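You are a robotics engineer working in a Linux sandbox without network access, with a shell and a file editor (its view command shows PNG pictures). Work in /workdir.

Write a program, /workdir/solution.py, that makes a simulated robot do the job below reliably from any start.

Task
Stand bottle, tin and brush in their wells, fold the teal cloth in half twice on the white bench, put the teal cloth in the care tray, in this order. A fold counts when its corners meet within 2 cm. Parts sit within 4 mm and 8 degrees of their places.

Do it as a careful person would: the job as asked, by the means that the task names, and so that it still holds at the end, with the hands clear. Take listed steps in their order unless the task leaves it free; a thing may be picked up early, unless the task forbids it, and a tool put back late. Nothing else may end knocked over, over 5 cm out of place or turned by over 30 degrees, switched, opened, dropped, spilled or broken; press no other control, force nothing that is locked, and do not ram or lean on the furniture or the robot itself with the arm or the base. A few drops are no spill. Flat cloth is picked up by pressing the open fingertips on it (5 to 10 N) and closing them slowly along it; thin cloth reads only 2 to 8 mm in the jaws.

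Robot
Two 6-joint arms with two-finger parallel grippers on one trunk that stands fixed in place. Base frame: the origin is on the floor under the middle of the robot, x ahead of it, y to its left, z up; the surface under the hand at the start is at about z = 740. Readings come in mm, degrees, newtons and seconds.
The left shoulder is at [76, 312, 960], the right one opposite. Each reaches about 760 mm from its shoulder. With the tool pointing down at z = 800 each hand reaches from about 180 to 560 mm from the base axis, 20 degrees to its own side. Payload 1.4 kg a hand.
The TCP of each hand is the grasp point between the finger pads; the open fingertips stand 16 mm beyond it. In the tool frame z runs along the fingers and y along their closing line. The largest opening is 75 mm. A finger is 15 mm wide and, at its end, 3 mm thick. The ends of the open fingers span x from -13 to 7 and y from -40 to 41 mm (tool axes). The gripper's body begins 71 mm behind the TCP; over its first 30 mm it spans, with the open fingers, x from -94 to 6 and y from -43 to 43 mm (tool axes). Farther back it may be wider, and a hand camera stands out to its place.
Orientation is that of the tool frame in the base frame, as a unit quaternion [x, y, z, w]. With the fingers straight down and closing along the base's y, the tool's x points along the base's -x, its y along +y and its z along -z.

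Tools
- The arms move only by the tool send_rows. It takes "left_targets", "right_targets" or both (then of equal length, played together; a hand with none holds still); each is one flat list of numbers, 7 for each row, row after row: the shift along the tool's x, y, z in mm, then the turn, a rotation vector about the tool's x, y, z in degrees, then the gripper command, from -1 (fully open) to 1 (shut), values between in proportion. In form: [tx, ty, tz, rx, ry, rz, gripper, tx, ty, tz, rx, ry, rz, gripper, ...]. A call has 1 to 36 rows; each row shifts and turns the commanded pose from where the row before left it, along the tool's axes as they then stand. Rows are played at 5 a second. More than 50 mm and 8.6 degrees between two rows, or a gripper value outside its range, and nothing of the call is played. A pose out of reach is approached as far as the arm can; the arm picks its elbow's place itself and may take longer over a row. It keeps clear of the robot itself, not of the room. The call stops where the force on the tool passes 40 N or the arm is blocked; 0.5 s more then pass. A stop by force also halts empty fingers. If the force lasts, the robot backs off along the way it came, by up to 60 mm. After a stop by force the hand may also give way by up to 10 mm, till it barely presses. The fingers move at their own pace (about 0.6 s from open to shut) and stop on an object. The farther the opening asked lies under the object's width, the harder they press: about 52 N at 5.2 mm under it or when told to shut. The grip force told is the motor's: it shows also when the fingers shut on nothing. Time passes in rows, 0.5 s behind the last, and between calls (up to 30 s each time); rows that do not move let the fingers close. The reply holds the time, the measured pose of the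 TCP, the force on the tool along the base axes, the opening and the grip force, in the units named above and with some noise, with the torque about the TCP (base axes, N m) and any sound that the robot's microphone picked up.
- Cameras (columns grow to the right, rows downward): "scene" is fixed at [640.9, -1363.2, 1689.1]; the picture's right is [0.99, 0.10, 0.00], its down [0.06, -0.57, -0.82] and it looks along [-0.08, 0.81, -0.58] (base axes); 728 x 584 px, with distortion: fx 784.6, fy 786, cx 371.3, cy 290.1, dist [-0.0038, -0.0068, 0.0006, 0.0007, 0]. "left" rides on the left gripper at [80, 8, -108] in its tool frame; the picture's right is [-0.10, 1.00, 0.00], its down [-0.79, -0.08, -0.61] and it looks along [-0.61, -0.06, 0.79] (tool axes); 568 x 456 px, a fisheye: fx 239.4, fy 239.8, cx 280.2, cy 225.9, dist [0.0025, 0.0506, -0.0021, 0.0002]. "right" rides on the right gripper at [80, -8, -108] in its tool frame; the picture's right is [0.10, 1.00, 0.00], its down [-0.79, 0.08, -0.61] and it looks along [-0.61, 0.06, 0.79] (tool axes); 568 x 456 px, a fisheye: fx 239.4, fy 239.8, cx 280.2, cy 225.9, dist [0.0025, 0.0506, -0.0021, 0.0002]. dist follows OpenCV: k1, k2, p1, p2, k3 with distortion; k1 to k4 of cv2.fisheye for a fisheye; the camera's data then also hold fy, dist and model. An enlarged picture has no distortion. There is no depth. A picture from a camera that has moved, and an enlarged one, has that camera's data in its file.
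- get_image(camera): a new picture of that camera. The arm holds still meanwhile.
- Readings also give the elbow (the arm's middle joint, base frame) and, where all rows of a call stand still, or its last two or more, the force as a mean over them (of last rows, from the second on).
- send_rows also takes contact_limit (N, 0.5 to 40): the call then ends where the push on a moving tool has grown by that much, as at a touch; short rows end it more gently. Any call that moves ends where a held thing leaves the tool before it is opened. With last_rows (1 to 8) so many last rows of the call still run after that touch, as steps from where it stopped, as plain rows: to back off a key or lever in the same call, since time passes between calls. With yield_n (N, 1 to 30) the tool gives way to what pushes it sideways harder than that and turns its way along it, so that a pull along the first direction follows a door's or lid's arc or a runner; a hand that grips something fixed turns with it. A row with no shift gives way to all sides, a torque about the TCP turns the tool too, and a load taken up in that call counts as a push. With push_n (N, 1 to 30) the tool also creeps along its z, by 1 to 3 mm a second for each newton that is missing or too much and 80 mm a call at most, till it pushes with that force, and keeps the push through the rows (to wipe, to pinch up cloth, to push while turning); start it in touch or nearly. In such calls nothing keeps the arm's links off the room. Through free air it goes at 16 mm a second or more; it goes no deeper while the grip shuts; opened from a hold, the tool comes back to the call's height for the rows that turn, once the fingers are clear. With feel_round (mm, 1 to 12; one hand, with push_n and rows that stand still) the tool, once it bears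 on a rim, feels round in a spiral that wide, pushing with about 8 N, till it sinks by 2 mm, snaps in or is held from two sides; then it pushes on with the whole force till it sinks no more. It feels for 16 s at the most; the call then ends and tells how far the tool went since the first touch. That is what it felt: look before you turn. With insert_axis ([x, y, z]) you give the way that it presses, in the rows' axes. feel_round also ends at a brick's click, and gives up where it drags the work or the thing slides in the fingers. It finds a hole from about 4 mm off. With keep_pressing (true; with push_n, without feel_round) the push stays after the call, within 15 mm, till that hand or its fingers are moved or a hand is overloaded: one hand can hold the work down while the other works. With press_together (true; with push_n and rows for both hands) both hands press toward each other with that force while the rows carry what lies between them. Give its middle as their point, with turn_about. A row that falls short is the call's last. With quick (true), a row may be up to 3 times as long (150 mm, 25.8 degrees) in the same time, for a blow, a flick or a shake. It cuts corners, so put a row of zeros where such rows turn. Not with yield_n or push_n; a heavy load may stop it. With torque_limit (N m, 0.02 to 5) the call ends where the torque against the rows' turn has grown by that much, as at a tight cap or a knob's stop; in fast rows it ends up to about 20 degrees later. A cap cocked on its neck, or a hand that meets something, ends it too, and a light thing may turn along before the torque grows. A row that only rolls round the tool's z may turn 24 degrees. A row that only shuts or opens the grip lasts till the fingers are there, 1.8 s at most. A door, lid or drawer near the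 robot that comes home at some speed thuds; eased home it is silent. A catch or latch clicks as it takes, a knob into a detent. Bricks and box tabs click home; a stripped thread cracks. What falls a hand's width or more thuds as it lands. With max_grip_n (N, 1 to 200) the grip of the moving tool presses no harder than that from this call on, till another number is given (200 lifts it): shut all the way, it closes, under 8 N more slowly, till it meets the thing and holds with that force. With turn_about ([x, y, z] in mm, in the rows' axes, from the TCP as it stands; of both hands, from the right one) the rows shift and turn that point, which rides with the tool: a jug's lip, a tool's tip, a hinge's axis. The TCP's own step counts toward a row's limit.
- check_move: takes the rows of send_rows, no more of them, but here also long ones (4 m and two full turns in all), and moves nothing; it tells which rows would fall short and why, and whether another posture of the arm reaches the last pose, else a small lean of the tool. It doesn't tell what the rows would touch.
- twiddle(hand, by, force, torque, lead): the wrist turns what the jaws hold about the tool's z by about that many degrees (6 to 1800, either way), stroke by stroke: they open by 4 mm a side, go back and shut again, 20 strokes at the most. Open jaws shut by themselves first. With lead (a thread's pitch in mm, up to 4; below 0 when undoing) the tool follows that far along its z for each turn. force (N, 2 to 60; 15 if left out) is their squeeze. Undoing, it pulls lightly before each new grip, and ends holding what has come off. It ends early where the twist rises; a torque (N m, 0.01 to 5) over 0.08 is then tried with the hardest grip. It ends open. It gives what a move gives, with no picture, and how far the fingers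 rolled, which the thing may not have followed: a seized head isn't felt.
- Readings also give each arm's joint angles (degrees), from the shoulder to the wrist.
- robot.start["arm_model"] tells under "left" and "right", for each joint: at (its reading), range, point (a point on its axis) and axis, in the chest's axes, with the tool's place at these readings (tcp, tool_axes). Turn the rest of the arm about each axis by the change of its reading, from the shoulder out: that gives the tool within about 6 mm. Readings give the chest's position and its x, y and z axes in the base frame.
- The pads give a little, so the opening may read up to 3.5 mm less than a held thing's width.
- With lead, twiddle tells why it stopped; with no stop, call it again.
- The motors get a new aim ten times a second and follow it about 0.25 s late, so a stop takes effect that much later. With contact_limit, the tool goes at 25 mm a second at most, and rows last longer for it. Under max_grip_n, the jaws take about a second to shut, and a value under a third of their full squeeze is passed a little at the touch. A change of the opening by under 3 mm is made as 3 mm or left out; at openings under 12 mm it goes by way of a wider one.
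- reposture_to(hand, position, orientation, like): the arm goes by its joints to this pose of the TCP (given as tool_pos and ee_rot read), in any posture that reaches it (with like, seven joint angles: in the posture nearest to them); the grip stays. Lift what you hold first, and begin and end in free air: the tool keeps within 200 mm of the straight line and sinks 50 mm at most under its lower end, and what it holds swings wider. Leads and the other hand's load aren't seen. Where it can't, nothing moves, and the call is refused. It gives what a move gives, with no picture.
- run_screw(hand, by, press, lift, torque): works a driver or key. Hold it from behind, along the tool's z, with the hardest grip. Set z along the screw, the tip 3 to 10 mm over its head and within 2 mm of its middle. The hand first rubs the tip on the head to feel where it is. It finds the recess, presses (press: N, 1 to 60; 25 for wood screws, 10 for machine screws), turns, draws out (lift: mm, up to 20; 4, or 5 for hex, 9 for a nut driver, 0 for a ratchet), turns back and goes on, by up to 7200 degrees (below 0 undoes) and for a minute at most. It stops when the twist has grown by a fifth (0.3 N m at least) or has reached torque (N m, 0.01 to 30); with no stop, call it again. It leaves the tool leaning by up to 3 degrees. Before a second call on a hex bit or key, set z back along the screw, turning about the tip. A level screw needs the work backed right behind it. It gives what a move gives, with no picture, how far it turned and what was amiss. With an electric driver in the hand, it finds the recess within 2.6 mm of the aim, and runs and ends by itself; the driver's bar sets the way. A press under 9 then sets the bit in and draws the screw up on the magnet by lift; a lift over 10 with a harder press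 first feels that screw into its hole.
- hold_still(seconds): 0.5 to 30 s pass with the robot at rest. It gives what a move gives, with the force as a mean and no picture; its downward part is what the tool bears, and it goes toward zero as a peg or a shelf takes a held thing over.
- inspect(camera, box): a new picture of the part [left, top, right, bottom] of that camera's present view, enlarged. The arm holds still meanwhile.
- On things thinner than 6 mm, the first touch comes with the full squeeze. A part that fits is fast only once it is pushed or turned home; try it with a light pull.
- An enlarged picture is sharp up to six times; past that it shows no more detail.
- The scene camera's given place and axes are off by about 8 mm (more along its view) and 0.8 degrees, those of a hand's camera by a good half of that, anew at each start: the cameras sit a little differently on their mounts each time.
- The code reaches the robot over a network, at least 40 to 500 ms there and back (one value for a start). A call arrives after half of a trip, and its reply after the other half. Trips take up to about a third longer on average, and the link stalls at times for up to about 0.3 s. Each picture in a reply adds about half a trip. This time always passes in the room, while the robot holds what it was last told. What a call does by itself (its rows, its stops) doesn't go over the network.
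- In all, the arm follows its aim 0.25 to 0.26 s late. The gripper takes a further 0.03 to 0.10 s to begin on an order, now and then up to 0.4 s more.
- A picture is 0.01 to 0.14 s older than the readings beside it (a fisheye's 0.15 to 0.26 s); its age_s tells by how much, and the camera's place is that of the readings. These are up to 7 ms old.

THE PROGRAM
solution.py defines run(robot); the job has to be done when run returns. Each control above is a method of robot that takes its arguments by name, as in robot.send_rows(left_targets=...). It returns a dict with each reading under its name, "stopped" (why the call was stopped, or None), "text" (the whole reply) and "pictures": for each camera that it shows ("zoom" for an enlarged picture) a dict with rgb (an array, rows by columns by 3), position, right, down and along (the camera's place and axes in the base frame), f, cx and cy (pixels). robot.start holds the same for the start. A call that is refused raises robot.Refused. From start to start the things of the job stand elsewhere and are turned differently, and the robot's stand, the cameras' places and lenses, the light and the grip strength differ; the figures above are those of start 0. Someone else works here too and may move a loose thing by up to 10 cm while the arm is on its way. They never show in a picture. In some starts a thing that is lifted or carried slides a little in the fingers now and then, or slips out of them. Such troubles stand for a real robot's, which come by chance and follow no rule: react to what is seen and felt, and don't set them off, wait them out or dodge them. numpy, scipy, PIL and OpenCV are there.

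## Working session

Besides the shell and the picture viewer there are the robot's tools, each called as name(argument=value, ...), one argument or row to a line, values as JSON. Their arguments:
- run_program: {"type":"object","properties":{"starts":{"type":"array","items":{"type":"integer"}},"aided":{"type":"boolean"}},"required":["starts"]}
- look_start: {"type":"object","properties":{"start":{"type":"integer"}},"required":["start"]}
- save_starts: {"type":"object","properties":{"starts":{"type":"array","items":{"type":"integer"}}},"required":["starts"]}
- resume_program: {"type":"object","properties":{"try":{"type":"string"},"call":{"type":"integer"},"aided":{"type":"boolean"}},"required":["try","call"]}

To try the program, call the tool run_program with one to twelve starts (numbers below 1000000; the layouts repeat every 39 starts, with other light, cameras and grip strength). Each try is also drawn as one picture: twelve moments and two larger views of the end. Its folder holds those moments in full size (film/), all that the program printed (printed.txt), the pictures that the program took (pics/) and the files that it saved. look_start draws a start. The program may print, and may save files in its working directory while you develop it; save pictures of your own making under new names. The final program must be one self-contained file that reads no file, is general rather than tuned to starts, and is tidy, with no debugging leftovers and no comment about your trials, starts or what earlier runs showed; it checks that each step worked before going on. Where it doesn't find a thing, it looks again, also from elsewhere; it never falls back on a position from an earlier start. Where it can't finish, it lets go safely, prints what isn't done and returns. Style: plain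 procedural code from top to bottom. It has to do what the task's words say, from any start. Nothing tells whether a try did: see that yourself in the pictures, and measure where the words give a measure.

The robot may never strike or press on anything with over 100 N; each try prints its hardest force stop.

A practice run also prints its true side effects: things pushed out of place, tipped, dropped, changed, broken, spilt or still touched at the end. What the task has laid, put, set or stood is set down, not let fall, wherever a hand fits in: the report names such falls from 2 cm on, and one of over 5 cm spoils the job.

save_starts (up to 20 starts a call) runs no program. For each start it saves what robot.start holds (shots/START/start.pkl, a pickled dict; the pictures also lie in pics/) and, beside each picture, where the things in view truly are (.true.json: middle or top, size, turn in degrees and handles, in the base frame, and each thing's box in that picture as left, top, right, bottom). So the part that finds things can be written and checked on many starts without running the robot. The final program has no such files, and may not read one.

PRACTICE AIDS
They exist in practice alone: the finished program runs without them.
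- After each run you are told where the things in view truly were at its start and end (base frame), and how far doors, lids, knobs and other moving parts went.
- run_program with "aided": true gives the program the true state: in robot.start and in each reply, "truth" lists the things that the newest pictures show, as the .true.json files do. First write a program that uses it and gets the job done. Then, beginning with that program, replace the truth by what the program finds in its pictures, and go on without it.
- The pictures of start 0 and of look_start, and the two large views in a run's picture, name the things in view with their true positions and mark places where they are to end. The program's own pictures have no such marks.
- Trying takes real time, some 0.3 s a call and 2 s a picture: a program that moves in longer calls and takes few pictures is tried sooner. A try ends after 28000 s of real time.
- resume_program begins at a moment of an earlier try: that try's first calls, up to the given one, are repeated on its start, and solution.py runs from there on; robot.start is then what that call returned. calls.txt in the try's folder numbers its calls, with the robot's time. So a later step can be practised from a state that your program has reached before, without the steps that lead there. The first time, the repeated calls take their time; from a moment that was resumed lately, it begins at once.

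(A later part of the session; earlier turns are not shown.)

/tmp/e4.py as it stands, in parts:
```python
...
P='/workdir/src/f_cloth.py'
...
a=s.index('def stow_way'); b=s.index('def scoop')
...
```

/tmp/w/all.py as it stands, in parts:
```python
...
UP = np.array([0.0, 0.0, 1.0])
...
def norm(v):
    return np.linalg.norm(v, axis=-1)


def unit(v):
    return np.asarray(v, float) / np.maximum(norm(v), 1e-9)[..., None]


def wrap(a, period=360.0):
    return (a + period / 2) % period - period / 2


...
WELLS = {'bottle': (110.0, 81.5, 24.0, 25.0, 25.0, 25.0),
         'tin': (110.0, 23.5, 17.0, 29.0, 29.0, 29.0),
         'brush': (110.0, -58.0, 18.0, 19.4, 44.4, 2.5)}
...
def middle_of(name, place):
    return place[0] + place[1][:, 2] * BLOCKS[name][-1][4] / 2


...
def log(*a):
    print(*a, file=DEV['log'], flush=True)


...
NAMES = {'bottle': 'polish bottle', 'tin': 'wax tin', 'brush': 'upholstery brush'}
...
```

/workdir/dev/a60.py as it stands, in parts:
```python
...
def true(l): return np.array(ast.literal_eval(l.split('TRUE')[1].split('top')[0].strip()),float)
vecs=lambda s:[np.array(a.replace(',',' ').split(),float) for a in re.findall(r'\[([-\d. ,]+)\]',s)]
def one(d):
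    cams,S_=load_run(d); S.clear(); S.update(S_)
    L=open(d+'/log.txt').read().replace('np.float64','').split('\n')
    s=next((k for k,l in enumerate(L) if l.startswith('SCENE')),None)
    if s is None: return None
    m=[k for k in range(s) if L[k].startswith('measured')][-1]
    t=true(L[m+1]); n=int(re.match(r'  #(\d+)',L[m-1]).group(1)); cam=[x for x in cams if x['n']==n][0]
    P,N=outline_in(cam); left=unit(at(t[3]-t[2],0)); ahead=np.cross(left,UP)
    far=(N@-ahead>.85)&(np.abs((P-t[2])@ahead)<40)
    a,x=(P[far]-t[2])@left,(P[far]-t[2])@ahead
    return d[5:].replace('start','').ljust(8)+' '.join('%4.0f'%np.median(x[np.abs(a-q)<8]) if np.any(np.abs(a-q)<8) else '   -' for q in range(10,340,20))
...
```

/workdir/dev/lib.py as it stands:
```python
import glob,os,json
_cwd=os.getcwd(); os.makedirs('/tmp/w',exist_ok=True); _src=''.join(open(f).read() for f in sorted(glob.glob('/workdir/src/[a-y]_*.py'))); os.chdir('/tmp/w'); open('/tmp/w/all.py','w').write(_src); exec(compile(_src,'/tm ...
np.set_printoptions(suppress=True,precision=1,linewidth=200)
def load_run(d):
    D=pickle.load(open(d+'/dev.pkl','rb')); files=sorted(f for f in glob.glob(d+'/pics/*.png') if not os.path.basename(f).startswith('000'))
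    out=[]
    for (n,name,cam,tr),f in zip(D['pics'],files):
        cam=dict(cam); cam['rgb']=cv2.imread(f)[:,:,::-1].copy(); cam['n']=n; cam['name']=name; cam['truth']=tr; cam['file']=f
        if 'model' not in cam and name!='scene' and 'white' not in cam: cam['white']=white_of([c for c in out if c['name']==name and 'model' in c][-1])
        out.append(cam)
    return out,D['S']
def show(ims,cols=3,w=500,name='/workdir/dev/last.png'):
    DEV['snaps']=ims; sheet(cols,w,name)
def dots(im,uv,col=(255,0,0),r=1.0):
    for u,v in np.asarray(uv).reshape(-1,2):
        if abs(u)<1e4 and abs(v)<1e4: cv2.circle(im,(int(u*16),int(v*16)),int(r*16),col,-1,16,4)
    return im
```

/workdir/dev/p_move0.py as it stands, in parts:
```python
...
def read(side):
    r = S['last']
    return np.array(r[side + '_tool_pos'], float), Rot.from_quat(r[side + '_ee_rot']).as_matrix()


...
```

run_program(
  starts=[44,1044,1055,1041,1097,1009,1033,1003,1088,1086,1089,1116],
  aided=true,
)

```text
start 44: the program ran to its end; ended at 530 s after 398 calls; force stops 0; side effects: none; picture: runs/081_start44/film.png
truly, at the start (base frame, mm): polish bottle middle [652.0, 180.0, 797.0], turned -18.0 degrees; wax tin middle [407.0, 175.0, 756.0], turned 32.0 degrees; upholstery brush middle [372.0, 318.0, 758.0], turned -107.0 degrees; teal cloth middle [554.0, -48.0, 741.0], its own corners [[378.0, 130.0, 741.0], [379.0, -213.0, 741.0], [721.0, -219.0, 741.0], [720.0, 124.0, 741.0]], 100% lying open; white bench top [645.0, -65.0, 740.0], turned -90.0 degrees; care tray top [461.0, -375.0, 744.0], turned -90.0 degrees; care tray middle [495.0, -375.0, 752.0], turned -90.0 degrees
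truly, at the end (base frame, mm): polish bottle middle [606.0, -294.0, 801.0], turned -77.0 degrees; wax tin middle [605.0, -352.0, 760.0], turned 34.0 degrees; upholstery brush middle [607.0, -434.0, 762.0], turned -90.0 degrees; teal cloth middle [455.0, -378.0, 749.0], its own corners [[540.0, -299.0, 746.0], [541.0, -299.0, 747.0], [540.0, -305.0, 753.0], [529.0, -297.0, 745.0]], 27% lying open; white bench top [645.0, -65.0, 740.0], turned -90.0 degrees; care tray top [461.0, -375.0, 744.0], turned -90.0 degrees; care tray middle [495.0, -375.0, 752.0], turned -90.0 degrees
The job is done.

start 1044: the program ran to its end; ended at 571 s after 447 calls; force stops 0; side effects: none; picture: runs/081_start1044/film.png
truly, at the start (base frame, mm): polish bottle middle [655.0, 358.0, 797.0], turned 3.0 degrees; wax tin middle [499.0, 308.0, 756.0], turned 168.0 degrees; upholstery brush middle [344.0, 345.0, 758.0], turned 17.0 degrees; teal cloth middle [517.0, 44.0, 741.0], its own corners [[337.0, 218.0, 741.0], [346.0, -125.0, 741.0], [688.0, -123.0, 741.0], [679.0, 220.0, 741.0]], 100% lying open; white bench top [595.0, 35.0, 740.0], turned -90.0 degrees; care tray top [411.0, -275.0, 744.0], turned -90.0 degrees; care tray middle [445.0, -275.0, 752.0], turned -90.0 degrees
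truly, at the end (base frame, mm): polish bottle middle [554.0, -194.0, 801.0], turned -68.0 degrees; wax tin middle [556.0, -252.0, 760.0], turned 160.0 degrees; upholstery brush middle [556.0, -336.0, 762.0], turned 89.0 degrees; teal cloth middle [405.0, -281.0, 749.0], its own corners [[486.0, -195.0, 746.0], [484.0, -196.0, 748.0], [481.0, -201.0, 752.0], [478.0, -194.0, 745.0]], 27% lying open; white bench top [595.0, 35.0, 740.0], turned -90.0 degrees; care tray top [411.0, -275.0, 744.0], turned -90.0 degrees; care tray middle [445.0, -275.0, 752.0], turned -90.0 degrees
The job is done.

start 1055: the program ran to its end; ended at 549 s after 410 calls; force stops 0; side effects: none; picture: runs/081_start1055/film.png
truly, at the start (base frame, mm): polish bottle middle [345.0, 266.0, 797.0], turned 108.0 degrees; wax tin middle [505.0, 276.0, 756.0], turned 173.0 degrees; upholstery brush middle [419.0, 324.0, 758.0], turned 65.0 degrees; teal cloth middle [482.0, 43.0, 741.0], its own corners [[289.0, 202.0, 741.0], [325.0, -139.0, 741.0], [666.0, -110.0, 741.0], [629.0, 232.0, 741.0]], 100% lying open; white bench top [595.0, 35.0, 740.0], turned -90.0 degrees; care tray top [411.0, -275.0, 744.0], turned -90.0 degrees; care tray middle [445.0, -275.0, 752.0], turned -90.0 degrees
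truly, at the end (base frame, mm): polish bottle middle [555.0, -194.0, 801.0], turned 48.0 degrees; wax tin middle [556.0, -253.0, 760.0], turned 147.0 degrees; upholstery brush middle [556.0, -336.0, 762.0], turned 89.0 degrees; teal cloth middle [397.0, -285.0, 751.0], its own corners [[475.0, -202.0, 746.0], [464.0, -197.0, 751.0], [468.0, -202.0, 750.0], [472.0, -201.0, 745.0]], 25% lying open; white bench top [595.0, 35.0, 740.0], turned -90.0 degrees; care tray top [411.0, -275.0, 744.0], turned -90.0 degrees
The job is done.

start 1041: the program ran to its end; ended at 575 s after 390 calls; force stops 0; side effects: none; picture: runs/081_start1041/film.png
truly, at the start (base frame, mm): polish bottle middle [471.0, 283.0, 797.0], turned 39.0 degrees; wax tin middle [617.0, 320.0, 756.0], turned 163.0 degrees; upholstery brush middle [381.0, 302.0, 758.0], turned 52.0 degrees; teal cloth middle [436.0, 32.0, 741.0], its own corners [[232.0, 177.0, 741.0], [293.0, -161.0, 741.0], [630.0, -107.0, 741.0], [569.0, 230.0, 741.0]], 100% lying open; white bench top [545.0, -15.0, 740.0], turned -90.0 degrees; care tray top [361.0, -325.0, 744.0], turned -90.0 degrees; care tray middle [395.0, -325.0, 752.0], turned -90.0 degrees
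truly, at the end (base frame, mm): polish bottle middle [505.0, -244.0, 801.0], turned -32.0 degrees; wax tin middle [506.0, -302.0, 760.0], turned 146.0 degrees; upholstery brush middle [504.0, -384.0, 762.0], turned -90.0 degrees; teal cloth middle [356.0, -328.0, 749.0], its own corners [[441.0, -249.0, 746.0], [440.0, -246.0, 747.0], [435.0, -254.0, 752.0], [431.0, -247.0, 745.0]], 26% lying open; white bench top [545.0, -15.0, 740.0], turned -90.0 degrees; care tray top [361.0, -325.0, 744.0], turned -90.0 degrees; care tray middle [395.0, -325.0, 752.0], turned -90.0 degrees
The job is done.

start 1097: the program ran to its end; ended at 452 s after 396 calls; force stops 0; side effects: none; picture: runs/081_start1097/film.png
truly, at the start (base frame, mm): polish bottle middle [652.0, 180.0, 797.0], turned -18.0 degrees; wax tin middle [407.0, 175.0, 756.0], turned 32.0 degrees; upholstery brush middle [372.0, 318.0, 758.0], turned -107.0 degrees; teal cloth middle [554.0, -48.0, 741.0], its own corners [[378.0, 130.0, 741.0], [379.0, -213.0, 741.0], [721.0, -219.0, 741.0], [720.0, 124.0, 741.0]], 100% lying open; white bench top [645.0, -65.0, 740.0], turned -90.0 degrees; care tray top [461.0, -375.0, 744.0], turned -90.0 degrees; care tray middle [495.0, -375.0, 752.0], turned -90.0 degrees
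truly, at the end (base frame, mm): polish bottle middle [606.0, -294.0, 801.0], turned -87.0 degrees; wax tin middle [605.0, -352.0, 760.0], turned 25.0 degrees; upholstery brush middle [606.0, -436.0, 762.0], turned -92.0 degrees; teal cloth middle [449.0, -384.0, 749.0], its own corners [[532.0, -301.0, 745.0], [524.0, -297.0, 747.0], [525.0, -306.0, 753.0], [525.0, -300.0, 745.0]], 26% lying open; white bench top [645.0, -65.0, 740.0], turned -90.0 degrees; care tray top [461.0, -375.0, 744.0], turned -90.0 degrees; care tray middle [495.0, -375.0, 752.0], turned -90.0 degrees
The job is done.

start 1009: the program ran to its end; ended at 633 s after 391 calls; force stops 0; side effects: none; picture: runs/081_start1009/film.png
truly, at the start (base frame, mm): polish bottle middle [292.0, 376.0, 797.0], turned 74.0 degrees; wax tin middle [446.0, 465.0, 756.0], turned -152.0 degrees; upholstery brush middle [643.0, 392.0, 758.0], turned 28.0 degrees; teal cloth middle [419.0, 97.0, 741.0], its own corners [[255.0, 286.0, 741.0], [234.0, -57.0, 741.0], [574.0, -84.0, 741.0], [596.0, 258.0, 741.0]], 100% lying open; white bench top [545.0, 85.0, 740.0], turned -90.0 degrees; care tray top [361.0, -225.0, 744.0], turned -90.0 degrees; care tray middle [395.0, -225.0, 752.0], turned -90.0 degrees
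truly, at the end (base frame, mm): polish bottle middle [506.0, -144.0, 801.0], turned -11.0 degrees; wax tin middle [506.0, -203.0, 760.0], turned 166.0 degrees; upholstery brush middle [505.0, -283.0, 762.0], turned 90.0 degrees; teal cloth middle [350.0, -227.0, 749.0], its own corners [[432.0, -147.0, 746.0], [430.0, -145.0, 747.0], [431.0, -150.0, 751.0], [429.0, -145.0, 745.0]], 26% lying open; white bench top [545.0, 85.0, 740.0], turned -90.0 degrees; care tray top [361.0, -225.0, 744.0], turned -90.0 degrees; care tray middle [395.0, -225.0, 752.0], turned -90.0 degrees
The job is done.

start 1033: the program ran to its end; ended at 562 s after 416 calls; force stops 0; side effects: none; picture: runs/081_start1033/film.png
truly, at the start (base frame, mm): polish bottle middle [704.0, 311.0, 797.0], turned -9.0 degrees; wax tin middle [540.0, 374.0, 756.0], turned 129.0 degrees; upholstery brush middle [285.0, 386.0, 758.0], turned 18.0 degrees; teal cloth middle [411.0, 102.0, 741.0], its own corners [[225.0, 269.0, 741.0], [246.0, -73.0, 741.0], [588.0, -59.0, 741.0], [567.0, 284.0, 741.0]], 100% lying open; white bench top [545.0, 85.0, 740.0], turned -90.0 degrees; care tray top [361.0, -225.0, 744.0], turned -90.0 degrees; care tray middle [395.0, -225.0, 752.0], turned -90.0 degrees
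truly, at the end (base frame, mm): polish bottle middle [505.0, -143.0, 801.0], turned -70.0 degrees; wax tin middle [504.0, -202.0, 760.0], turned 107.0 degrees; upholstery brush middle [505.0, -283.0, 762.0], turned 90.0 degrees; teal cloth middle [349.0, -228.0, 750.0], its own corners [[425.0, -142.0, 746.0], [417.0, -138.0, 747.0], [417.0, -146.0, 749.0], [422.0, -140.0, 745.0]], 25% lying open; white bench top [545.0, 85.0, 740.0], turned -90.0 degrees; care tray top [361.0, -225.0, 744.0], turned -90.0 degrees
The job is done.

start 1003: the program ran to its end; ended at 512 s after 387 calls; force stops 0; side effects: none; picture: runs/081_start1003/film.png
truly, at the start (base frame, mm): polish bottle middle [346.0, 192.0, 797.0], turned 123.0 degrees; wax tin middle [283.0, 331.0, 756.0], turned 102.0 degrees; upholstery brush middle [698.0, 212.0, 758.0], turned -43.0 degrees; teal cloth middle [493.0, -50.0, 741.0], its own corners [[306.0, 116.0, 741.0], [330.0, -227.0, 741.0], [671.0, -210.0, 741.0], [647.0, 133.0, 741.0]], 100% lying open; white bench top [595.0, -65.0, 740.0], turned -90.0 degrees; care tray top [411.0, -375.0, 744.0], turned -90.0 degrees; care tray middle [445.0, -375.0, 752.0], turned -90.0 degrees
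truly, at the end (base frame, mm): polish bottle middle [556.0, -294.0, 801.0], turned 62.0 degrees; wax tin middle [557.0, -352.0, 760.0], turned 74.0 degrees; upholstery brush middle [556.0, -436.0, 762.0], turned 89.0 degrees; teal cloth middle [400.0, -376.0, 749.0], its own corners [[483.0, -295.0, 746.0], [480.0, -292.0, 746.0], [482.0, -301.0, 753.0], [475.0, -293.0, 745.0]], 26% lying open; white bench top [595.0, -65.0, 740.0], turned -90.0 degrees; care tray top [411.0, -375.0, 744.0], turned -90.0 degrees
The job is done.

start 1088: the program ran to its end; ended at 511 s after 399 calls; force stops 1, the hardest at 40 N; side effects: none; picture: runs/081_start1088/film.png
truly, at the start (base frame, mm): polish bottle middle [411.0, 470.0, 797.0], turned -111.0 degrees; wax tin middle [302.0, 489.0, 756.0], turned 40.0 degrees; upholstery brush middle [300.0, 381.0, 758.0], turned 31.0 degrees; teal cloth middle [395.0, 98.0, 741.0], its own corners [[220.0, 277.0, 741.0], [220.0, -66.0, 741.0], [561.0, -74.0, 741.0], [562.0, 270.0, 741.0]], 100% lying open; white bench top [495.0, 85.0, 740.0], turned -90.0 degrees; care tray top [311.0, -225.0, 744.0], turned -90.0 degrees; care tray middle [345.0, -225.0, 752.0], turned -90.0 degrees
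truly, at the end (base frame, mm): polish bottle middle [456.0, -144.0, 801.0], turned 165.0 degrees; wax tin middle [454.0, -203.0, 760.0], turned -9.0 degrees; upholstery brush middle [455.0, -282.0, 762.0], turned 90.0 degrees; teal cloth middle [303.0, -221.0, 750.0], its own corners [[384.0, -139.0, 746.0], [381.0, -136.0, 747.0], [382.0, -141.0, 753.0], [378.0, -137.0, 745.0]], 27% lying open; white bench top [495.0, 85.0, 740.0], turned -90.0 degrees; care tray top [311.0, -225.0, 744.0], turned -90.0 degrees; care tray middle [345.0, -225.0, 752.0], turned -90.0 degrees
The job is done.

start 1086: the program ran to its end; ended at 476 s after 391 calls; force stops 0; side effects: none; picture: runs/081_start1086/film.png
truly, at the start (base frame, mm): polish bottle middle [585.0, 282.0, 797.0], turned 107.0 degrees; wax tin middle [491.0, 274.0, 756.0], turned -21.0 degrees; upholstery brush middle [372.0, 333.0, 758.0], turned -79.0 degrees; teal cloth middle [577.0, 23.0, 741.0], its own corners [[434.0, 229.0, 741.0], [376.0, -110.0, 741.0], [712.0, -174.0, 741.0], [770.0, 164.0, 741.0]], 100% lying open; white bench top [645.0, -15.0, 740.0], turned -90.0 degrees; care tray top [461.0, -325.0, 744.0], turned -90.0 degrees; care tray middle [495.0, -325.0, 752.0], turned -90.0 degrees
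truly, at the end (base frame, mm): polish bottle middle [605.0, -244.0, 801.0], turned 40.0 degrees; wax tin middle [605.0, -301.0, 760.0], turned -41.0 degrees; upholstery brush middle [608.0, -382.0, 762.0], turned 90.0 degrees; teal cloth middle [446.0, -334.0, 750.0], its own corners [[528.0, -253.0, 746.0], [523.0, -251.0, 747.0], [522.0, -254.0, 751.0], [522.0, -251.0, 745.0]], 25% lying open; white bench top [645.0, -15.0, 740.0], turned -90.0 degrees; care tray top [461.0, -325.0, 744.0], turned -90.0 degrees; care tray middle [495.0, -325.0, 752.0], turned -90.0 degrees
The job is done.

start 1089: the program ran to its end; ended at 536 s after 417 calls; force stops 0; side effects: none; picture: runs/081_start1089/film.png
truly, at the start (base frame, mm): polish bottle middle [754.0, 149.0, 797.0], turned 147.0 degrees; wax tin middle [447.0, 194.0, 756.0], turned 158.0 degrees; upholstery brush middle [353.0, 233.0, 758.0], turned -112.0 degrees; teal cloth middle [533.0, -60.0, 741.0], its own corners [[360.0, 121.0, 741.0], [355.0, -222.0, 741.0], [697.0, -234.0, 741.0], [702.0, 109.0, 741.0]], 100% lying open; white bench top [645.0, -65.0, 740.0], turned -90.0 degrees; care tray top [461.0, -375.0, 744.0], turned -90.0 degrees; care tray middle [495.0, -375.0, 752.0], turned -90.0 degrees
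truly, at the end (base frame, mm): polish bottle middle [604.0, -294.0, 801.0], turned 76.0 degrees; wax tin middle [606.0, -349.0, 760.0], turned 110.0 degrees; upholstery brush middle [606.0, -434.0, 762.0], turned -90.0 degrees; teal cloth middle [452.0, -380.0, 750.0], its own corners [[537.0, -297.0, 746.0], [528.0, -295.0, 747.0], [528.0, -300.0, 755.0], [528.0, -296.0, 745.0]], 26% lying open; white bench top [645.0, -65.0, 740.0], turned -90.0 degrees; care tray top [461.0, -375.0, 744.0], turned -90.0 degrees; care tray middle [495.0, -375.0, 752.0], turned -90.0 degrees
The job is done.

start 1116: the program ran to its end; ended at 544 s after 394 calls; force stops 0; side effects: none; picture: runs/081_start1116/film.png
truly, at the start (base frame, mm): polish bottle middle [373.0, 366.0, 797.0], turned 113.0 degrees; wax tin middle [374.0, 463.0, 756.0], turned 133.0 degrees; upholstery brush middle [501.0, 413.0, 758.0], turned -51.0 degrees; teal cloth middle [525.0, 142.0, 741.0], its own corners [[353.0, 324.0, 741.0], [347.0, -20.0, 741.0], [688.0, -32.0, 741.0], [695.0, 311.0, 741.0]], 100% lying open; white bench top [645.0, 135.0, 740.0], turned -90.0 degrees; care tray top [461.0, -175.0, 744.0], turned -90.0 degrees; care tray middle [495.0, -175.0, 752.0], turned -90.0 degrees
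truly, at the end (base frame, mm): polish bottle middle [605.0, -94.0, 801.0], turned 42.0 degrees; wax tin middle [606.0, -150.0, 760.0], turned 72.0 degrees; upholstery brush middle [603.0, -235.0, 762.0], turned -91.0 degrees; teal cloth middle [449.0, -184.0, 749.0], its own corners [[532.0, -98.0, 746.0], [526.0, -98.0, 748.0], [525.0, -104.0, 752.0], [522.0, -97.0, 745.0]], 26% lying open; white bench top [645.0, 135.0, 740.0], turned -90.0 degrees; care tray top [460.0, -176.0, 744.0], turned -90.0 degrees; care tray middle [494.0, -176.0, 752.0], turned -90.0 degrees
The job is done.
```

```bash
cd /workdir; R=$(ls runs | tail -1 | cut -c1-3); python3 dev/a23.py $R | tr -d '\n' | sed 's/start/\nstart/g'
```

```text
start1055 S504/0/0 P(2.6,13.6,1.9),(2.9,7.6,2.0) T36/26 F1 c0-c3[-1,-3,11] c1-c2[-8,3,2] S289/0/0 P(4.3,51.3,4.1) L44/4.1 F2 [[3,-3],[-10,6],[-7,-2]] max 16 R960 F2 [[3,-3],[-10,7],[-4,-1]] max 17 R0 p 0 0 S32/0/0 P(3.8,18.7,2.9) END [[3,-1],[-9,4],[-4,-1]] max 14 INTRAY [-102.5  -98.3] [78.6 79.7] -1
start44 S602/0/0 P(2.5,25.4,2.0),(2.2,59.8,2.3) T36/26 F1 c0-c3[8,-3,10] c1-c2[1,3,11] S299/0/0 P(4.7,60.1,4.9) L99/4.9 F2 [[11,-1],[12,4],[10,-4]] max 14 R0 p 20  S198/0/0 P(3.6,43.6,3.3) END [[11,-2],[12,-2],[11,-8]] max 16 INTRAY [-94.7 -99.1] [ 80.1 109.7] -7
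start1097 S597/0/0 P(2.5,14.7,1.8),(3.0,12.9,2.2) T36/26 F1 c0-c3[5,-4,7] c1-c2[-3,4,11] S227/0/0 P(5.0,60.1,5.2) L88/4.7 F2 [[6,-2],[-1,4],[-2,-6]] max 12 R0 p 20  S171/0/0 P(3.5,47.6,3.3) END [[7,-1],[-1,3],[0,-6]] max 12 INTRAY [-102.9  -97.5] [76.2 76.5] 0
start1033 S537/0/0 P(2.7,10.4,1.9),(2.7,9.9,1.9) T36/26 F1 c0-c3[-4,-2,3] c1-c2[-5,5,11] S261/0/0 P(4.6,60.0,4.8) L92/4.8 F2 [[2,-2],[-6,7],[-6,-3]] max 12 R310 p 0 0 S145/0/0 P(4.1,22.7,3.2) END [[3,-2],[-5,2],[-6,-6]] max 10 INTRAY [-100.9  -91.5] [82.8 93.8] -4
start1116 S529/0/0 P(3.0,7.5,2.1),(2.7,10.7,1.9) T36/26 F1 c0-c3[9,-4,9] c1-c2[-2,3,11] S234/0/0 P(4.9,49.9,4.7) L99/4.7 F2 [[10,-3],[4,-1],[3,-8]] max 11 R0 p 0 0 S211/0/0 P(3.4,50.1,3.2) END [[10,-1],[4,-1],[3,-7]] max 11 INTRAY [-98.3 -96.3] [77.  89.5] -1
start1041 S504/0/0 P(2.8,13.5,2.0),(2.8,7.4,2.0) T36/26 F1 c0-c3[9,-4,8] c1-c2[1,4,11] S292/0/0 P(4.6,58.2,4.7) L92/4.7 F2 [[11,-3],[11,5],[5,-3]] max 12 R0 p 5 - S132/0/0 P(3.4,57.7,3.5) END [[10,-2],[9,1],[4,-7]] max 11 INTRAY [-91.4 -94.5] [81.2 92.6] -5
start1003 S415/0/0 P(2.9,7.4,2.0),(2.9,8.8,2.0) T36/26 F1 c0-c3[5,-5,9] c1-c2[-4,2,12] S398/0/0 P(4.8,57.3,4.9) L55/4.6 F2 [[8,-3],[3,6],[6,-4]] max 14 R0 p 15  S0/0/0 P(4.5,15.3,3.3) END [[8,-2],[5,1],[7,-8]] max 13 INTRAY [-97.4 -89.8] [77.9 87.8] -2
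start1044 ! in row 4 (right hand): the held thing left the tool; the co S526/0/0 P(2.7,9.7,1.9),(2.7,15.1,2.0) T36/26 F1 c0-c3[7,-2,7] c1-c2[0,6,11] S201/0/0 P(6.6,23.7,5.1) L92/4.5 F2 [[8,0],[7,-1],[3,-7]] max 11 R0 p 0 0 S156/0/0 P(3.3,49.2,3.1) END [[8,-1],[6,-2],[3,-7]] max 10 INTRAY [-93.8 -93.1] [81.8 88.1] -1
start1086 S625/0/0 P(2.6,15.6,1.9),(3.1,9.5,2.2) T36/26 F1 c0-c3[3,-2,8] c1-c2[-4,7,11] S407/0/0 P(4.8,57.6,4.9) L86/4.5 F2 [[5,-1],[0,5],[-1,-1]] max 9 R14 p 5 - S205/0/0 P(3.7,39.4,3.2) END [[6,-2],[1,0],[0,-3]] max 8 INTRAY [-105.4  -98.8] [74.6 93.5] -6
start1009 S593/0/0 P(2.7,8.9,1.9),(2.2,50.2,2.1) T36/25 F1 c0-c3[-5,-7,16] c1-c2[-5,3,12] S407/0/0 P(4.6,49.4,4.4) L85/4.1 F2 [[3,-5],[2,1],[2,-6]] max 10 R29 p 0 0 S147/0/0 P(3.8,49.4,3.6) END [[3,-2],[1,0],[2,-5]] max 8 INTRAY [-99.  -93.8] [78.1 98.6] -5
start1088 ! in row 3 (left hand): the force on the tool passed its limi S619/0/0 P(2.7,15.3,2.0),(2.9,14.9,2.1) T36/26 F1 c0-c3[3,-4,10] c1-c2[-3,4,11] S374/0/0 P(4.6,52.4,4.5) L95/4.3 F2 [[6,-1],[4,11],[4,3]] max 12 R1316 F2 [[6,-1],[5,11],[6,4]] max 12 R0 p 0 0 S154/0/0 P(3.6,35.7,3.1) END [[6,-2],[3,1],[4,-4]] max 10 INTRAY [-97.9 -84.4] [ 82.2 101.5] -2
start1089 !right hand out of reach, approached as far as the arm can: row 2 (row 2: the a S606/0/0 P(2.7,14.5,2.0),(2.7,10.9,1.9) T36/26 F1 c0-c3[7,-3,7] c1-c2[-1,4,11] S397/0/0 P(6.1,28.3,4.9) L97/4.4 F2 [[9,-1],[0,5],[0,-3]] max 16 R19 p 20  S182/0/0 P(4.4,35.3,3.7) END [[9,-2],[0,1],[0,-4]] max 13 INTRAY [-102.4  -93.9] [77.9 84.9] -2
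```

```bash
cd /workdir; grep -B7 -A7 "passed its limi" runs/081_start1088/log.txt | grep -v "picture\|learn" | cut -c1-200 | sed 's/np.float64//g'; cat dev/a15.py | head -30; ls runs/081_start44; cat start0/pics/000_scene.json | head -c 600
```

```text
  #69 t85.8 l n4 p[387.9  -7.5 844.7] d[ 0.4  1.2 -2.1] dR[0.2 0.3 0.6] F[-1.2  0.8 -1.8] w38.6 g51.6  
  #70 t86.7 l n1 p[388.6  -7.4 841.5] d[ 1.5  2.4 -0. ] dR[0.4 0.2 0.6] F[ 5.6 -5.  -0.1] w38.6 g50.9  
  FIT held bottle [0.99, 0.99] foot [388.9  -7.1 774.6] tilt [ 0.1 -0.2] change [-1.  -0.1 -0. ] [-0.1  0.  -0.1] true [406.0, 0.0, 826.0] tilt 2 err [-17.   -7.3   5.6]
  #73 t88.9 l n4 p[386.8  -8.9 818.3] d[ 0.6  3.2 -0.1] dR[0.6 0.4 0.2] F[ 0.6  0.1 -0.6] w38.6 g51.4  
  #74 t90.0 l n2 p[387.1 -10.2 813. ] d[-0.1  2.6  0.6] dR[ 0.3  0.4 -0.1] F[ 0.   0.7 -0.6] w38.6 g51.0  
  #75 t91.4 l n3 p[386.2  -9.7 813.6] d[-0.9  3.1  8.8] dR[0.4 0.5 0.1] F[-0.3 -0.4  0.4] w38.6 g51.5  stopped in row 3 (left hand): the force on the tool passed its limit at 40 N (the readings are fr
  #76 t92.3 l n1 p[386.1  -9.6 812.5] d[-0.1  0.1  0.4] dR[-0.  -0.1  0. ] F[ 0.4 -0.3  1.1] w38.6 g51.0  
  #77 t93.6 l n2 p[386.3  -9.4 812.8] d[0.  0.3 0.7] dR[ 0. -0. -0.] F[-0.8  1.5 -0.7] w54.5 g0.1  
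  #78 t95.7 l n7 p[373.4   2.3 876.3] d[-0.   0.3 -6.4] dR[0.3 0.3 0. ] F[ 1.1 -0.8 -1.1] w54.5 g0.1  
PLAN bottle right 25.2401826646706 [386.7  -9.9 741.5] [ 440.5 -147.9  744. ]
  #79 t100.7 l n13 p[252.6 299.6 997.1] d[ 2.5 -0.5 -3. ] dR[ 0.1 -0.4 -0.1] F[ 5.  -1.5  2.5] w54.5 g0.0  
  #80 t101.6 r n1 p[ 252.1 -300.7 1001.9] d[ 1.  -0.6  1.3] dR[-0.3 -0.1 -0.2] F[0.5 0.3 0. ] w75.0 g0.1  
  #81 t104.9 r n13 p[373.4 -26.3 917. ] d[ 2.3 -2.5  2. ] dR[-0.2 -0.1 -0.3] F[-2.  -1.1 -0.2] w75.0 g0.0  
import sys
exec(open('/workdir/dev/lib.py').read())
np.set_printoptions(precision=1)
ims=[]
for d in sorted(glob.glob('/workdir/runs/%s_*'%sys.argv[1])):
    cams,S0=load_run(d); seen=set()
    for i,c in enumerate(cams):
        if c.get('tag',[0])[0]=='well' and c['tag'][1] not in seen:
            name=c['tag'][1]; seen.add(name); h=[k for k in cams[:i] if k.get('tag',[0])[0]=='held'][-1]; H=BLOCKS[name][-1][4]/2
            tt=[k['truth']['care tray'] for k in cams[:i+1] if 'care tray' in k['truth']][-1]; tw=np.array(tt['centre'])+np.r_[WELLS[name][:2],-8]
            ew=c['tag'][2][0]-tw; ei=h['tag'][2][0]+H*h['tag'][2][1][:,2]-h['truth'][NAMES[name]]['centre']
            nxt=[k for k in cams[i:] if k.get('tag',[0])[0]=='free']
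            fin=np.array(nxt[0]['truth'][NAMES[name]]['centre'])-tw-H*UP if nxt and NAMES[name] in nxt[0]['truth'] else None
            print(d[-7:],name,'diff',ew-ei,'final',fin,'view',unit(c['tag'][2][0]-c['position']),'tilt',h['truth'][NAMES[name]]['tilt'])
            if name=='brush':
                S['tray']=S0['tray']; im=(255*(c['rgb']/255.)**0.6).astype(np.uint8); p=c['tag'][2]; hh,hy,hx,r=WELLS[name][2:]; rim,inw=rounded_box(hx,hy,r,2.5)
                for q in (0,1.7): dots(im,project(c,(rim+inw*q+(hh-4)*UP)@p[1].T+p[0]),(255,255,0),.8)
                ims+=[im,nxt[0]['rgb']]
show(ims[:12],4,480)
calls.txt
dev.pkl
film
film.png
log.txt
pics
printed.txt
sheet.png
solution.py
{"position": [640.9, -1363.2, 1689.1], "right": [0.9949, 0.1011, 0.0], "down": [0.0582, -0.5722, -0.8181], "along": [-0.0827, 0.8139, -0.5751], "f": 784.6, "cx": 371.3, "cy": 290.1, "fy": 786.0, "dist": [-0.0038, -0.0068, 0.0006, 0.0007, 0], "model": "radial", "age_s": 0.101}
```

```bash
cd /workdir; cat > dev/a67.py <<'E'
exec(open('/workdir/dev/lib.py').read())
import sys
out={n:[] for n in WELLS}
for d in sorted(sum([glob.glob(f'/workdir/runs/{r}_start*') for r in sys.argv[1:]],[])):
    D=pickle.load(open(d+'/dev.pkl','rb')); last={}
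    for n,name,cam,tr in D['pics']: last.update(tr)
    for n in D['S']['seated']:
        t=last[NAMES[n]]; o=np.array(t['centre'])-last['care tray']['centre']-[*WELLS[n][:2],0]
        out[n].append((*o,t['tilt'],wrap(t['yaw']-90,180),int(d.split('start')[1])))
for n,o in out.items():
    o=np.array(o); r=norm(o[:,:2]); print(n,len(o),'mean',o[:,:4].mean(0),'sd',o[:,:4].std(0),'tilt max',o[:,3].max(),'yaw',np.abs(o[:,4]).max())
    print('   worst',[(int(o[k,5]),o[k,:2].tolist()) for k in np.argsort(-r)[:7]])
E
python3 dev/a67.py 062 063 072 081; python3 - <<'E'
import json
for t in json.load(open('/workdir/shots/0/pics/000_scene.true.json'))['things']: print(str(t)[:200])
E
```

```text
bottle 47 mean [-0.  -0.3 49.   0. ] sd [0.7 0.6 0.  0. ] tilt max 0.0 yaw 86.0
   worst [(25, [1.0, 1.5]), (23, [0.0, 1.5]), (39, [0.0, -1.5]), (0, [-1.0, -0.5]), (33, [-1.0, -0.5]), (30, [1.0, -0.5]), (10, [-1.0, 0.5])]
tin 46 mean [ 0.5 -0.5  8.   0. ] sd [0.9 1.1 0.  0. ] tilt max 0.0 yaw 85.0
   worst [(1116, [2.0, 2.5]), (1089, [1.0, 2.5]), (38, [2.0, -1.5]), (33, [2.0, 0.5]), (46, [2.0, -0.5]), (1003, [2.0, -0.5]), (20, [2.0, -0.5])]
brush 46 mean [ 0.5 -1.2 10.   0. ] sd [1.2 1.3 0.  0. ] tilt max 0.0 yaw 2.0
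   worst [(59, [-1.0, -4.0]), (20, [2.0, -3.0]), (42, [-2.0, -3.0]), (46, [3.0, -2.0]), (28, [-1.0, -3.0]), (39, [1.0, -3.0]), (41, [3.0, -1.0])]
{'name': 'polish bottle', 'centre': [370.0, 341.0, 797.0], 'size': [40.0, 40.0, 114.0], 'yaw': 27.0, 'tilt': 0, 'foot_top_z': [740.0, 854.0], 'box': [320, 160, 338, 208]}
{'name': 'wax tin', 'centre': [521.0, 271.0, 756.0], 'size': [48.0, 48.0, 32.0], 'yaw': -97.0, 'tilt': 0, 'foot_top_z': [740.0, 772.0], 'box': [378, 204, 398, 226]}
{'name': 'upholstery brush', 'centre': [617.0, 298.0, 758.0], 'size': [80.0, 31.0, 36.0], 'yaw': 25.0, 'tilt': 0, 'foot_top_z': [740.0, 776.0], 'box': [412, 200, 446, 222]}
{'name': 'teal cloth', 'centre': [520.0, -2.0, 741.0], 'corners': [[345.0, -167.0, 741.0], [687.0, -173.0, 741.0], [686.0, 170.0, 741.0], [345.0, 176.0, 741.0]], 'top_z': 742.0, 'own_corners': [[345.0
{'name': 'white bench', 'top': [645.0, -15.0, 740.0], 'size': [1190.0, 690.0], 'yaw': -90.0}
{'name': 'care tray', 'top': [461.0, -325.0, 744.0], 'size': [212.0, 212.0], 'yaw': -90.0}
{'name': 'care tray', 'centre': [495.0, -325.0, 752.0], 'size': [222.0, 290.0, 24.0], 'yaw': -90.0, 'tilt': 0, 'foot_top_z': [740.0, 764.0], 'box': [252, 335, 430, 438]}
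```

View /workdir/runs/081_start1086/film.png

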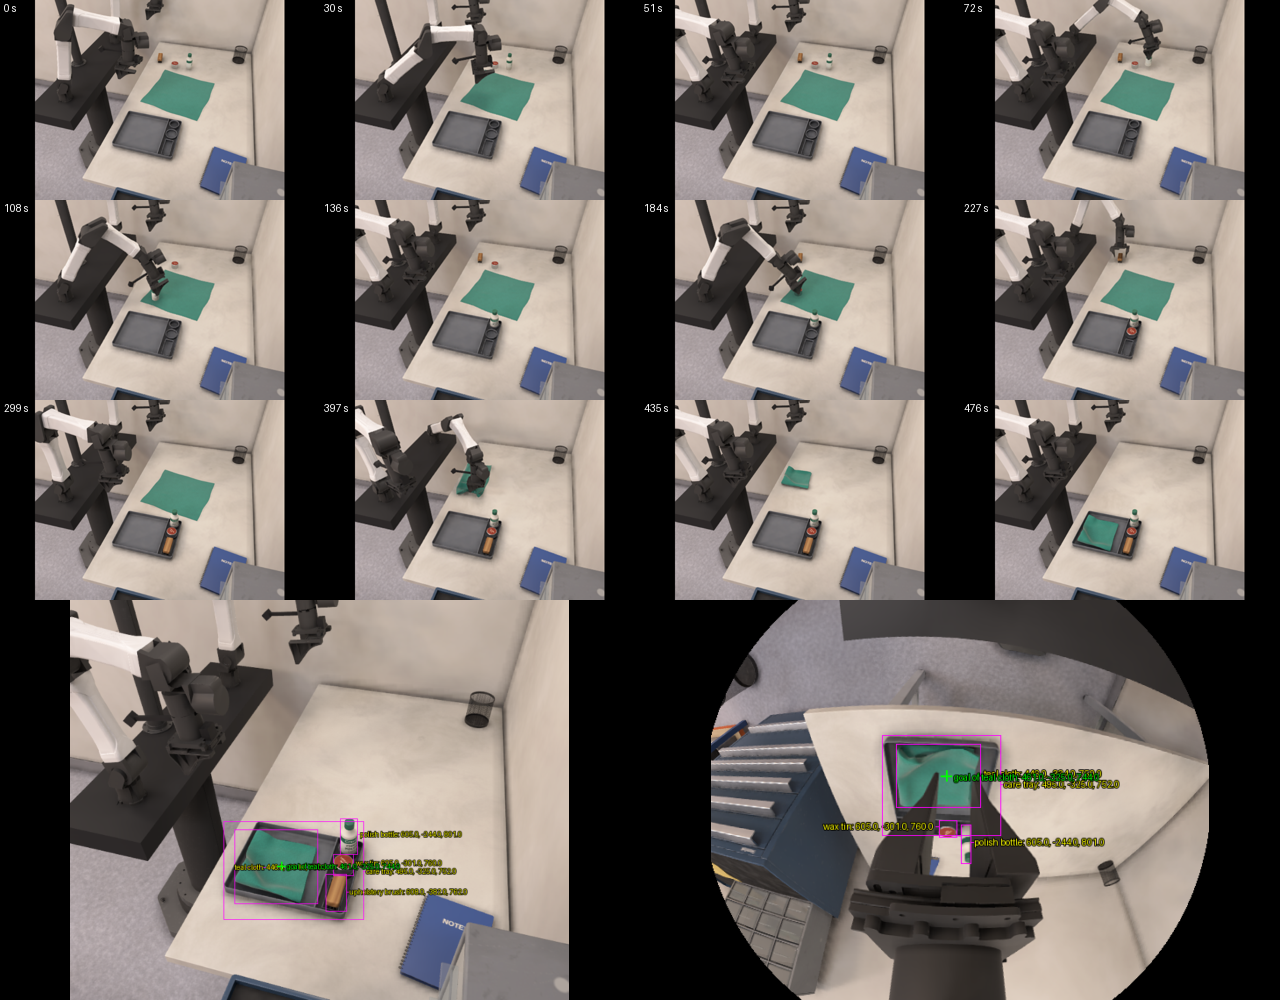

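```bash
cd /workdir; cat > dev/a68.py <<'E'
exec(open('/workdir/dev/lib.py').read())
import sys,re
vecs=lambda s:[np.array(a.replace(',',' ').split(),float) for a in re.findall(r'\[([-\d. ,]+)\]',s)]
R=[]
for d in sorted(sum([glob.glob(f'/workdir/runs/{r}_start*') for r in sys.argv[1:]],[])):
    D=pickle.load(open(d+'/dev.pkl','rb')); last={}
    for n,name,cam,tr in D['pics']: last.update(tr)
    if 'brush' not in D['S']['seated']: continue
    t=last[NAMES['brush']]; o=np.array(t['centre'])-last['care tray']['centre']-[*WELLS['brush'][:2],0]
    L=open(d+'/log.txt').read().split('\n')
    c=[vecs(l)[0] for l in L if l.startswith('centre')]; s=[l for l in L if l.startswith('seated?')][-1]; sh=[l for l in L if l.startswith('short')][-1]
    w=[p for p in D['pics'] if p[2].get('tag',[0])[0]=='well'][-1][2]; v=unit(w['tag'][2][0]-w['position'])
    R.append([int(d.split('start')[1]),*o[:2],len(c),*(c[0][:2] if c else [np.nan]*2),*(c[-1][:2] if c else [np.nan]*2),*vecs(s)[0][:2],float(sh.split()[1]),*v])
R=np.array(R); R=R[np.argsort(R[:,2])]
print('start  true | n first | last | seated | short view')
for r in R: print('%5d %3.0f %3.0f | %d %4.1f %4.1f | %4.1f %4.1f | %4.1f %4.1f | %4.1f  %5.2f %5.2f %5.2f'%tuple(r))
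E
python3 dev/a68.py 063 072 081
```

```text
start  true | n first | last | seated | short view
   59  -1  -4 | 0  nan  nan |  nan  nan |  0.1 -3.4 |  4.1  -0.00  0.48 -0.88
   20   2  -3 | 0  nan  nan |  nan  nan |  1.4 -3.7 |  2.9  -0.00  0.50 -0.87
   39   1  -3 | 0  nan  nan |  nan  nan |  0.5 -2.0 |  2.3   0.04  0.34 -0.94
   28  -1  -3 | 0  nan  nan |  nan  nan |  0.1 -1.0 |  1.4  -0.04  0.41 -0.91
 1055   1  -3 | 0  nan  nan |  nan  nan |  1.2 -2.8 |  4.7  -0.06  0.49 -0.87
 1044   1  -3 | 0  nan  nan |  nan  nan |  0.9 -3.7 |  5.4  -0.04  0.46 -0.89
 1003   1  -3 | 0  nan  nan |  nan  nan |  1.9 -1.8 |  3.2  -0.01  0.39 -0.92
   42  -2  -3 | 3  0.1  2.7 |  0.1  2.0 | -2.0 -5.2 | -1.5  -0.04  0.68 -0.74
 1097   1  -3 | 0  nan  nan |  nan  nan |  2.3 -0.1 |  8.8   0.09  0.37 -0.93
   40  -1  -2 | 1 -0.5 -1.8 | -0.5 -1.8 | -0.3  0.5 |  0.4   0.05 -0.54 -0.84
   46   3  -2 | 0  nan  nan |  nan  nan |  2.2 -2.8 | -1.1   0.05  0.61 -0.79
   45   0  -2 | 0  nan  nan |  nan  nan |  0.1 -0.6 | -0.5  -0.04  0.41 -0.91
   12  -1  -2 | 1 -0.9 -1.5 | -0.9 -1.5 |  0.2  1.2 | -1.9   0.07 -0.54 -0.84
   36  -2  -2 | 0  nan  nan |  nan  nan | -0.3 -0.1 |  4.0   0.05  0.36 -0.93
   32   2  -1 | 0  nan  nan |  nan  nan |  1.8 -2.4 |  0.2   0.04  0.69 -0.73
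   21   0  -1 | 0  nan  nan |  nan  nan |  0.6  1.7 |  1.5  -0.01  0.40 -0.92
 1089   1  -1 | 0  nan  nan |  nan  nan |  0.5 -0.1 |  1.0   0.06  0.40 -0.91
   82   0  -1 | 3 -1.3  1.8 | -0.1 -1.2 | -0.5 -2.5 |  0.1  -0.04  0.67 -0.74
   76   0  -1 | 1  1.5 -2.3 |  1.5 -2.3 |  0.6  2.3 | -2.0   0.02 -0.58 -0.81
 1041  -1  -1 | 1  2.9 -0.9 |  2.9 -0.9 | -0.1  2.1 | -0.1   0.05 -0.59 -0.81
   23   0  -1 | 0  nan  nan |  nan  nan |  0.1  2.2 | -0.8   0.03 -0.56 -0.83
   41   3  -1 | 0  nan  nan |  nan  nan |  3.3 -2.3 |  4.6  -0.05  0.52 -0.85
   38   0  -1 | 1  0.4 -1.6 |  0.4 -1.6 |  0.4  0.8 | -0.0  -0.07  0.43 -0.90
   67   2  -1 | 0  nan  nan |  nan  nan |  1.6 -2.8 |  0.8  -0.03  0.50 -0.86
   44   2  -1 | 0  nan  nan |  nan  nan |  2.5  0.3 | -1.7   0.07  0.45 -0.89
 1116  -1  -1 | 0  nan  nan |  nan  nan | -1.2 -2.9 | -1.9   0.03  0.79 -0.61
 1009   0   0 | 1 -0.3  0.2 | -0.3  0.2 | -0.3 -1.8 |  0.0  -0.04  0.66 -0.75
   13  -1   0 | 3  1.2 -1.9 |  1.0 -1.7 | -0.4  2.4 | -0.2   0.06 -0.54 -0.84
 1033   0   0 | 0  nan  nan |  nan  nan | -0.2 -0.4 |  0.2  -0.03  0.65 -0.76
   24   1   0 | 3  0.4  4.8 |  1.4  2.0 |  2.2  1.0 |  5.0   0.05  0.79 -0.60
   17   2   0 | 0  nan  nan |  nan  nan |  1.8 -2.8 | -0.4  -0.08  0.62 -0.78
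   43   0   1 | 0  nan  nan |  nan  nan | -0.2 -1.9 | -0.4  -0.03  0.68 -0.74
 1086   3   1 | 0  nan  nan |  nan  nan |  3.7  1.4 |  2.5   0.03  0.48 -0.88
 1088   0   1 | 1 -0.0  0.5 | -0.0  0.5 | -0.8 -1.4 | -0.6  -0.08  0.66 -0.75
```

```bash
cd /workdir; cat > dev/a69.py <<'E'
exec(open('/workdir/dev/lib.py').read())
import sys,re
R=[]
for d in sorted(sum([glob.glob(f'/workdir/runs/{r}_start*') for r in sys.argv[1:]],[])):
    D=pickle.load(open(d+'/dev.pkl','rb')); last={}; P=D['pics']
    for n,name,cam,tr in P: last.update(tr)
    if 'brush' not in D['S']['seated']: continue
    tw=np.array(last['care tray']['centre'])+[*WELLS['brush'][:2],10]
    t=last[NAMES['brush']]; o=np.array(t['centre'])-tw
    W=[i for i,p in enumerate(P) if p[2].get('tag',[0,0])[:2]==('well','brush')]
    a=[i for i in W if P[i][3].get(NAMES['brush'],{'centre':[0,0,0]})['centre'][2]>780][-1]
    h=[p for p in P[:a] if p[2].get('tag',[0])[0]=='held'][-1]
    ew=P[a][2]['tag'][2][0]+18*UP-tw; ei=middle_of('brush',h[2]['tag'][2])-h[3][NAMES['brush']]['centre']
    b=[i for i in W if i>a][0]; tb=P[b][3][NAMES['brush']]; v=unit(P[b][2]['tag'][2][0]-P[b][2]['position'])
    L=open(d+'/log.txt').read().split('\n'); ag=[float(re.findall(r'\[([\d.]+)\]',l)[0]) for l in L if 'FIT well brush' in l]
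    R.append([int(d.split('start')[1]),*(ew-ei),*(np.array(tb['centre'])-tw),tb['tilt'],*o[:2],v[1],ag[1]])
R=np.array(R); R=R[np.argsort(R[:,10])]
print('start  aimerr | before release tilt | final | view agree')
for r in R: print('%5d %4.1f %4.1f %4.1f | %2.0f %2.0f %2.0f  %2.0f | %2.0f %2.0f | %5.2f %.2f'%tuple(r))
E
python3 dev/a69.py 063 072 081
```

```text
start  aimerr | before release tilt | final | view agree
 1041 -0.3 -1.3  0.5 |  2 -2  0   0 | -1 -1 | -0.58 0.82
   76 -0.4 -1.0  0.0 |  1 -3  0   0 |  0 -1 | -0.57 0.78
   23 -0.8 -1.3 -0.3 |  0 -1  0   0 |  0 -1 | -0.56 0.52
   40 -0.8 -1.4  0.4 | -1 -2  0   1 | -1 -2 | -0.54 0.62
   12 -0.2 -0.9  0.0 | -1 -2  0   0 | -1 -2 | -0.54 0.62
   13  0.1 -1.5  0.2 |  1 -3  0   0 | -1  0 | -0.53 0.94
   39 -0.2  0.1 -1.5 | -1 -1  4   8 |  1 -3 |  0.34 0.36
   36 -0.2 -0.9 -1.0 | -3 -1  3   6 | -2 -2 |  0.36 0.60
 1097 -0.1  0.1 -6.8 | -1 -1  5  12 |  1 -3 |  0.37 0.40
 1003 -0.4  0.3 -1.9 |  1 -2  2   3 |  1 -3 |  0.39 0.44
   21 -0.2  0.5  0.2 | -1 -1  3   4 |  0 -1 |  0.40 0.50
 1089  0.3 -0.1  0.3 |  0 -1  5   6 |  1 -1 |  0.40 0.37
   28 -0.3 -0.1 -0.3 | -1 -2  1   2 | -1 -3 |  0.41 0.56
   45  0.4  0.3 -0.4 |  0 -2  0   0 |  0 -2 |  0.41 0.54
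   38  0.3  0.4  1.9 |  0 -1  1   1 |  0 -1 |  0.45 0.66
   44 -0.2  0.4  0.8 | -1  0  3   9 |  2 -1 |  0.45 0.58
 1044 -0.1  0.1 -2.4 |  1 -2  2   4 |  1 -3 |  0.46 0.32
 1086 -1.2  1.0 -1.0 |  1  1  4   7 |  3  1 |  0.48 0.46
   59 -0.2 -0.1 -1.3 | -1 -2  3   6 | -1 -4 |  0.48 0.50
 1055  0.6  0.1 -2.7 |  1 -2  2   4 |  1 -3 |  0.49 0.38
   20 -0.2  0.7 -2.8 |  0 -2  4   6 |  2 -3 |  0.50 0.40
   67 -0.0  0.2  0.3 |  2 -1  2   2 |  2 -1 |  0.50 0.48
   41  0.3 -0.0 -2.6 |  3 -1  2   3 |  3 -1 |  0.52 0.38
   46 -0.6  0.7  0.1 | -1 -2  2  10 |  3 -2 |  0.61 0.40
   17 -0.3  0.9  0.9 |  2 -1  1   2 |  2  0 |  0.62 0.40
 1033 -0.6  0.7 -0.0 |  0  0  0   1 |  0  0 |  0.65 0.54
 1088 -0.6  0.7  1.1 |  0  1  1   2 |  0  1 |  0.66 0.86
 1009 -0.2  0.8  0.8 |  0  0  1   1 |  0  0 |  0.66 0.78
   82 -0.3  0.7  0.1 | -2  2  1   1 |  0 -1 |  0.66 0.82
   42  0.3  0.2  1.1 | -1 -1  1   2 | -2 -3 |  0.67 0.72
   43 -0.2  0.9  0.8 |  0  1  1   1 |  0  1 |  0.68 0.60
   32 -0.3  1.0  1.0 |  0 -1  4  11 |  2 -1 |  0.69 0.40
   24 -0.2  5.7 -4.7 | -2  3  2   6 |  1  0 |  0.78 0.66
 1116 -0.0  1.2  0.9 | -2 -1  2   6 | -1 -1 |  0.79 0.58
```

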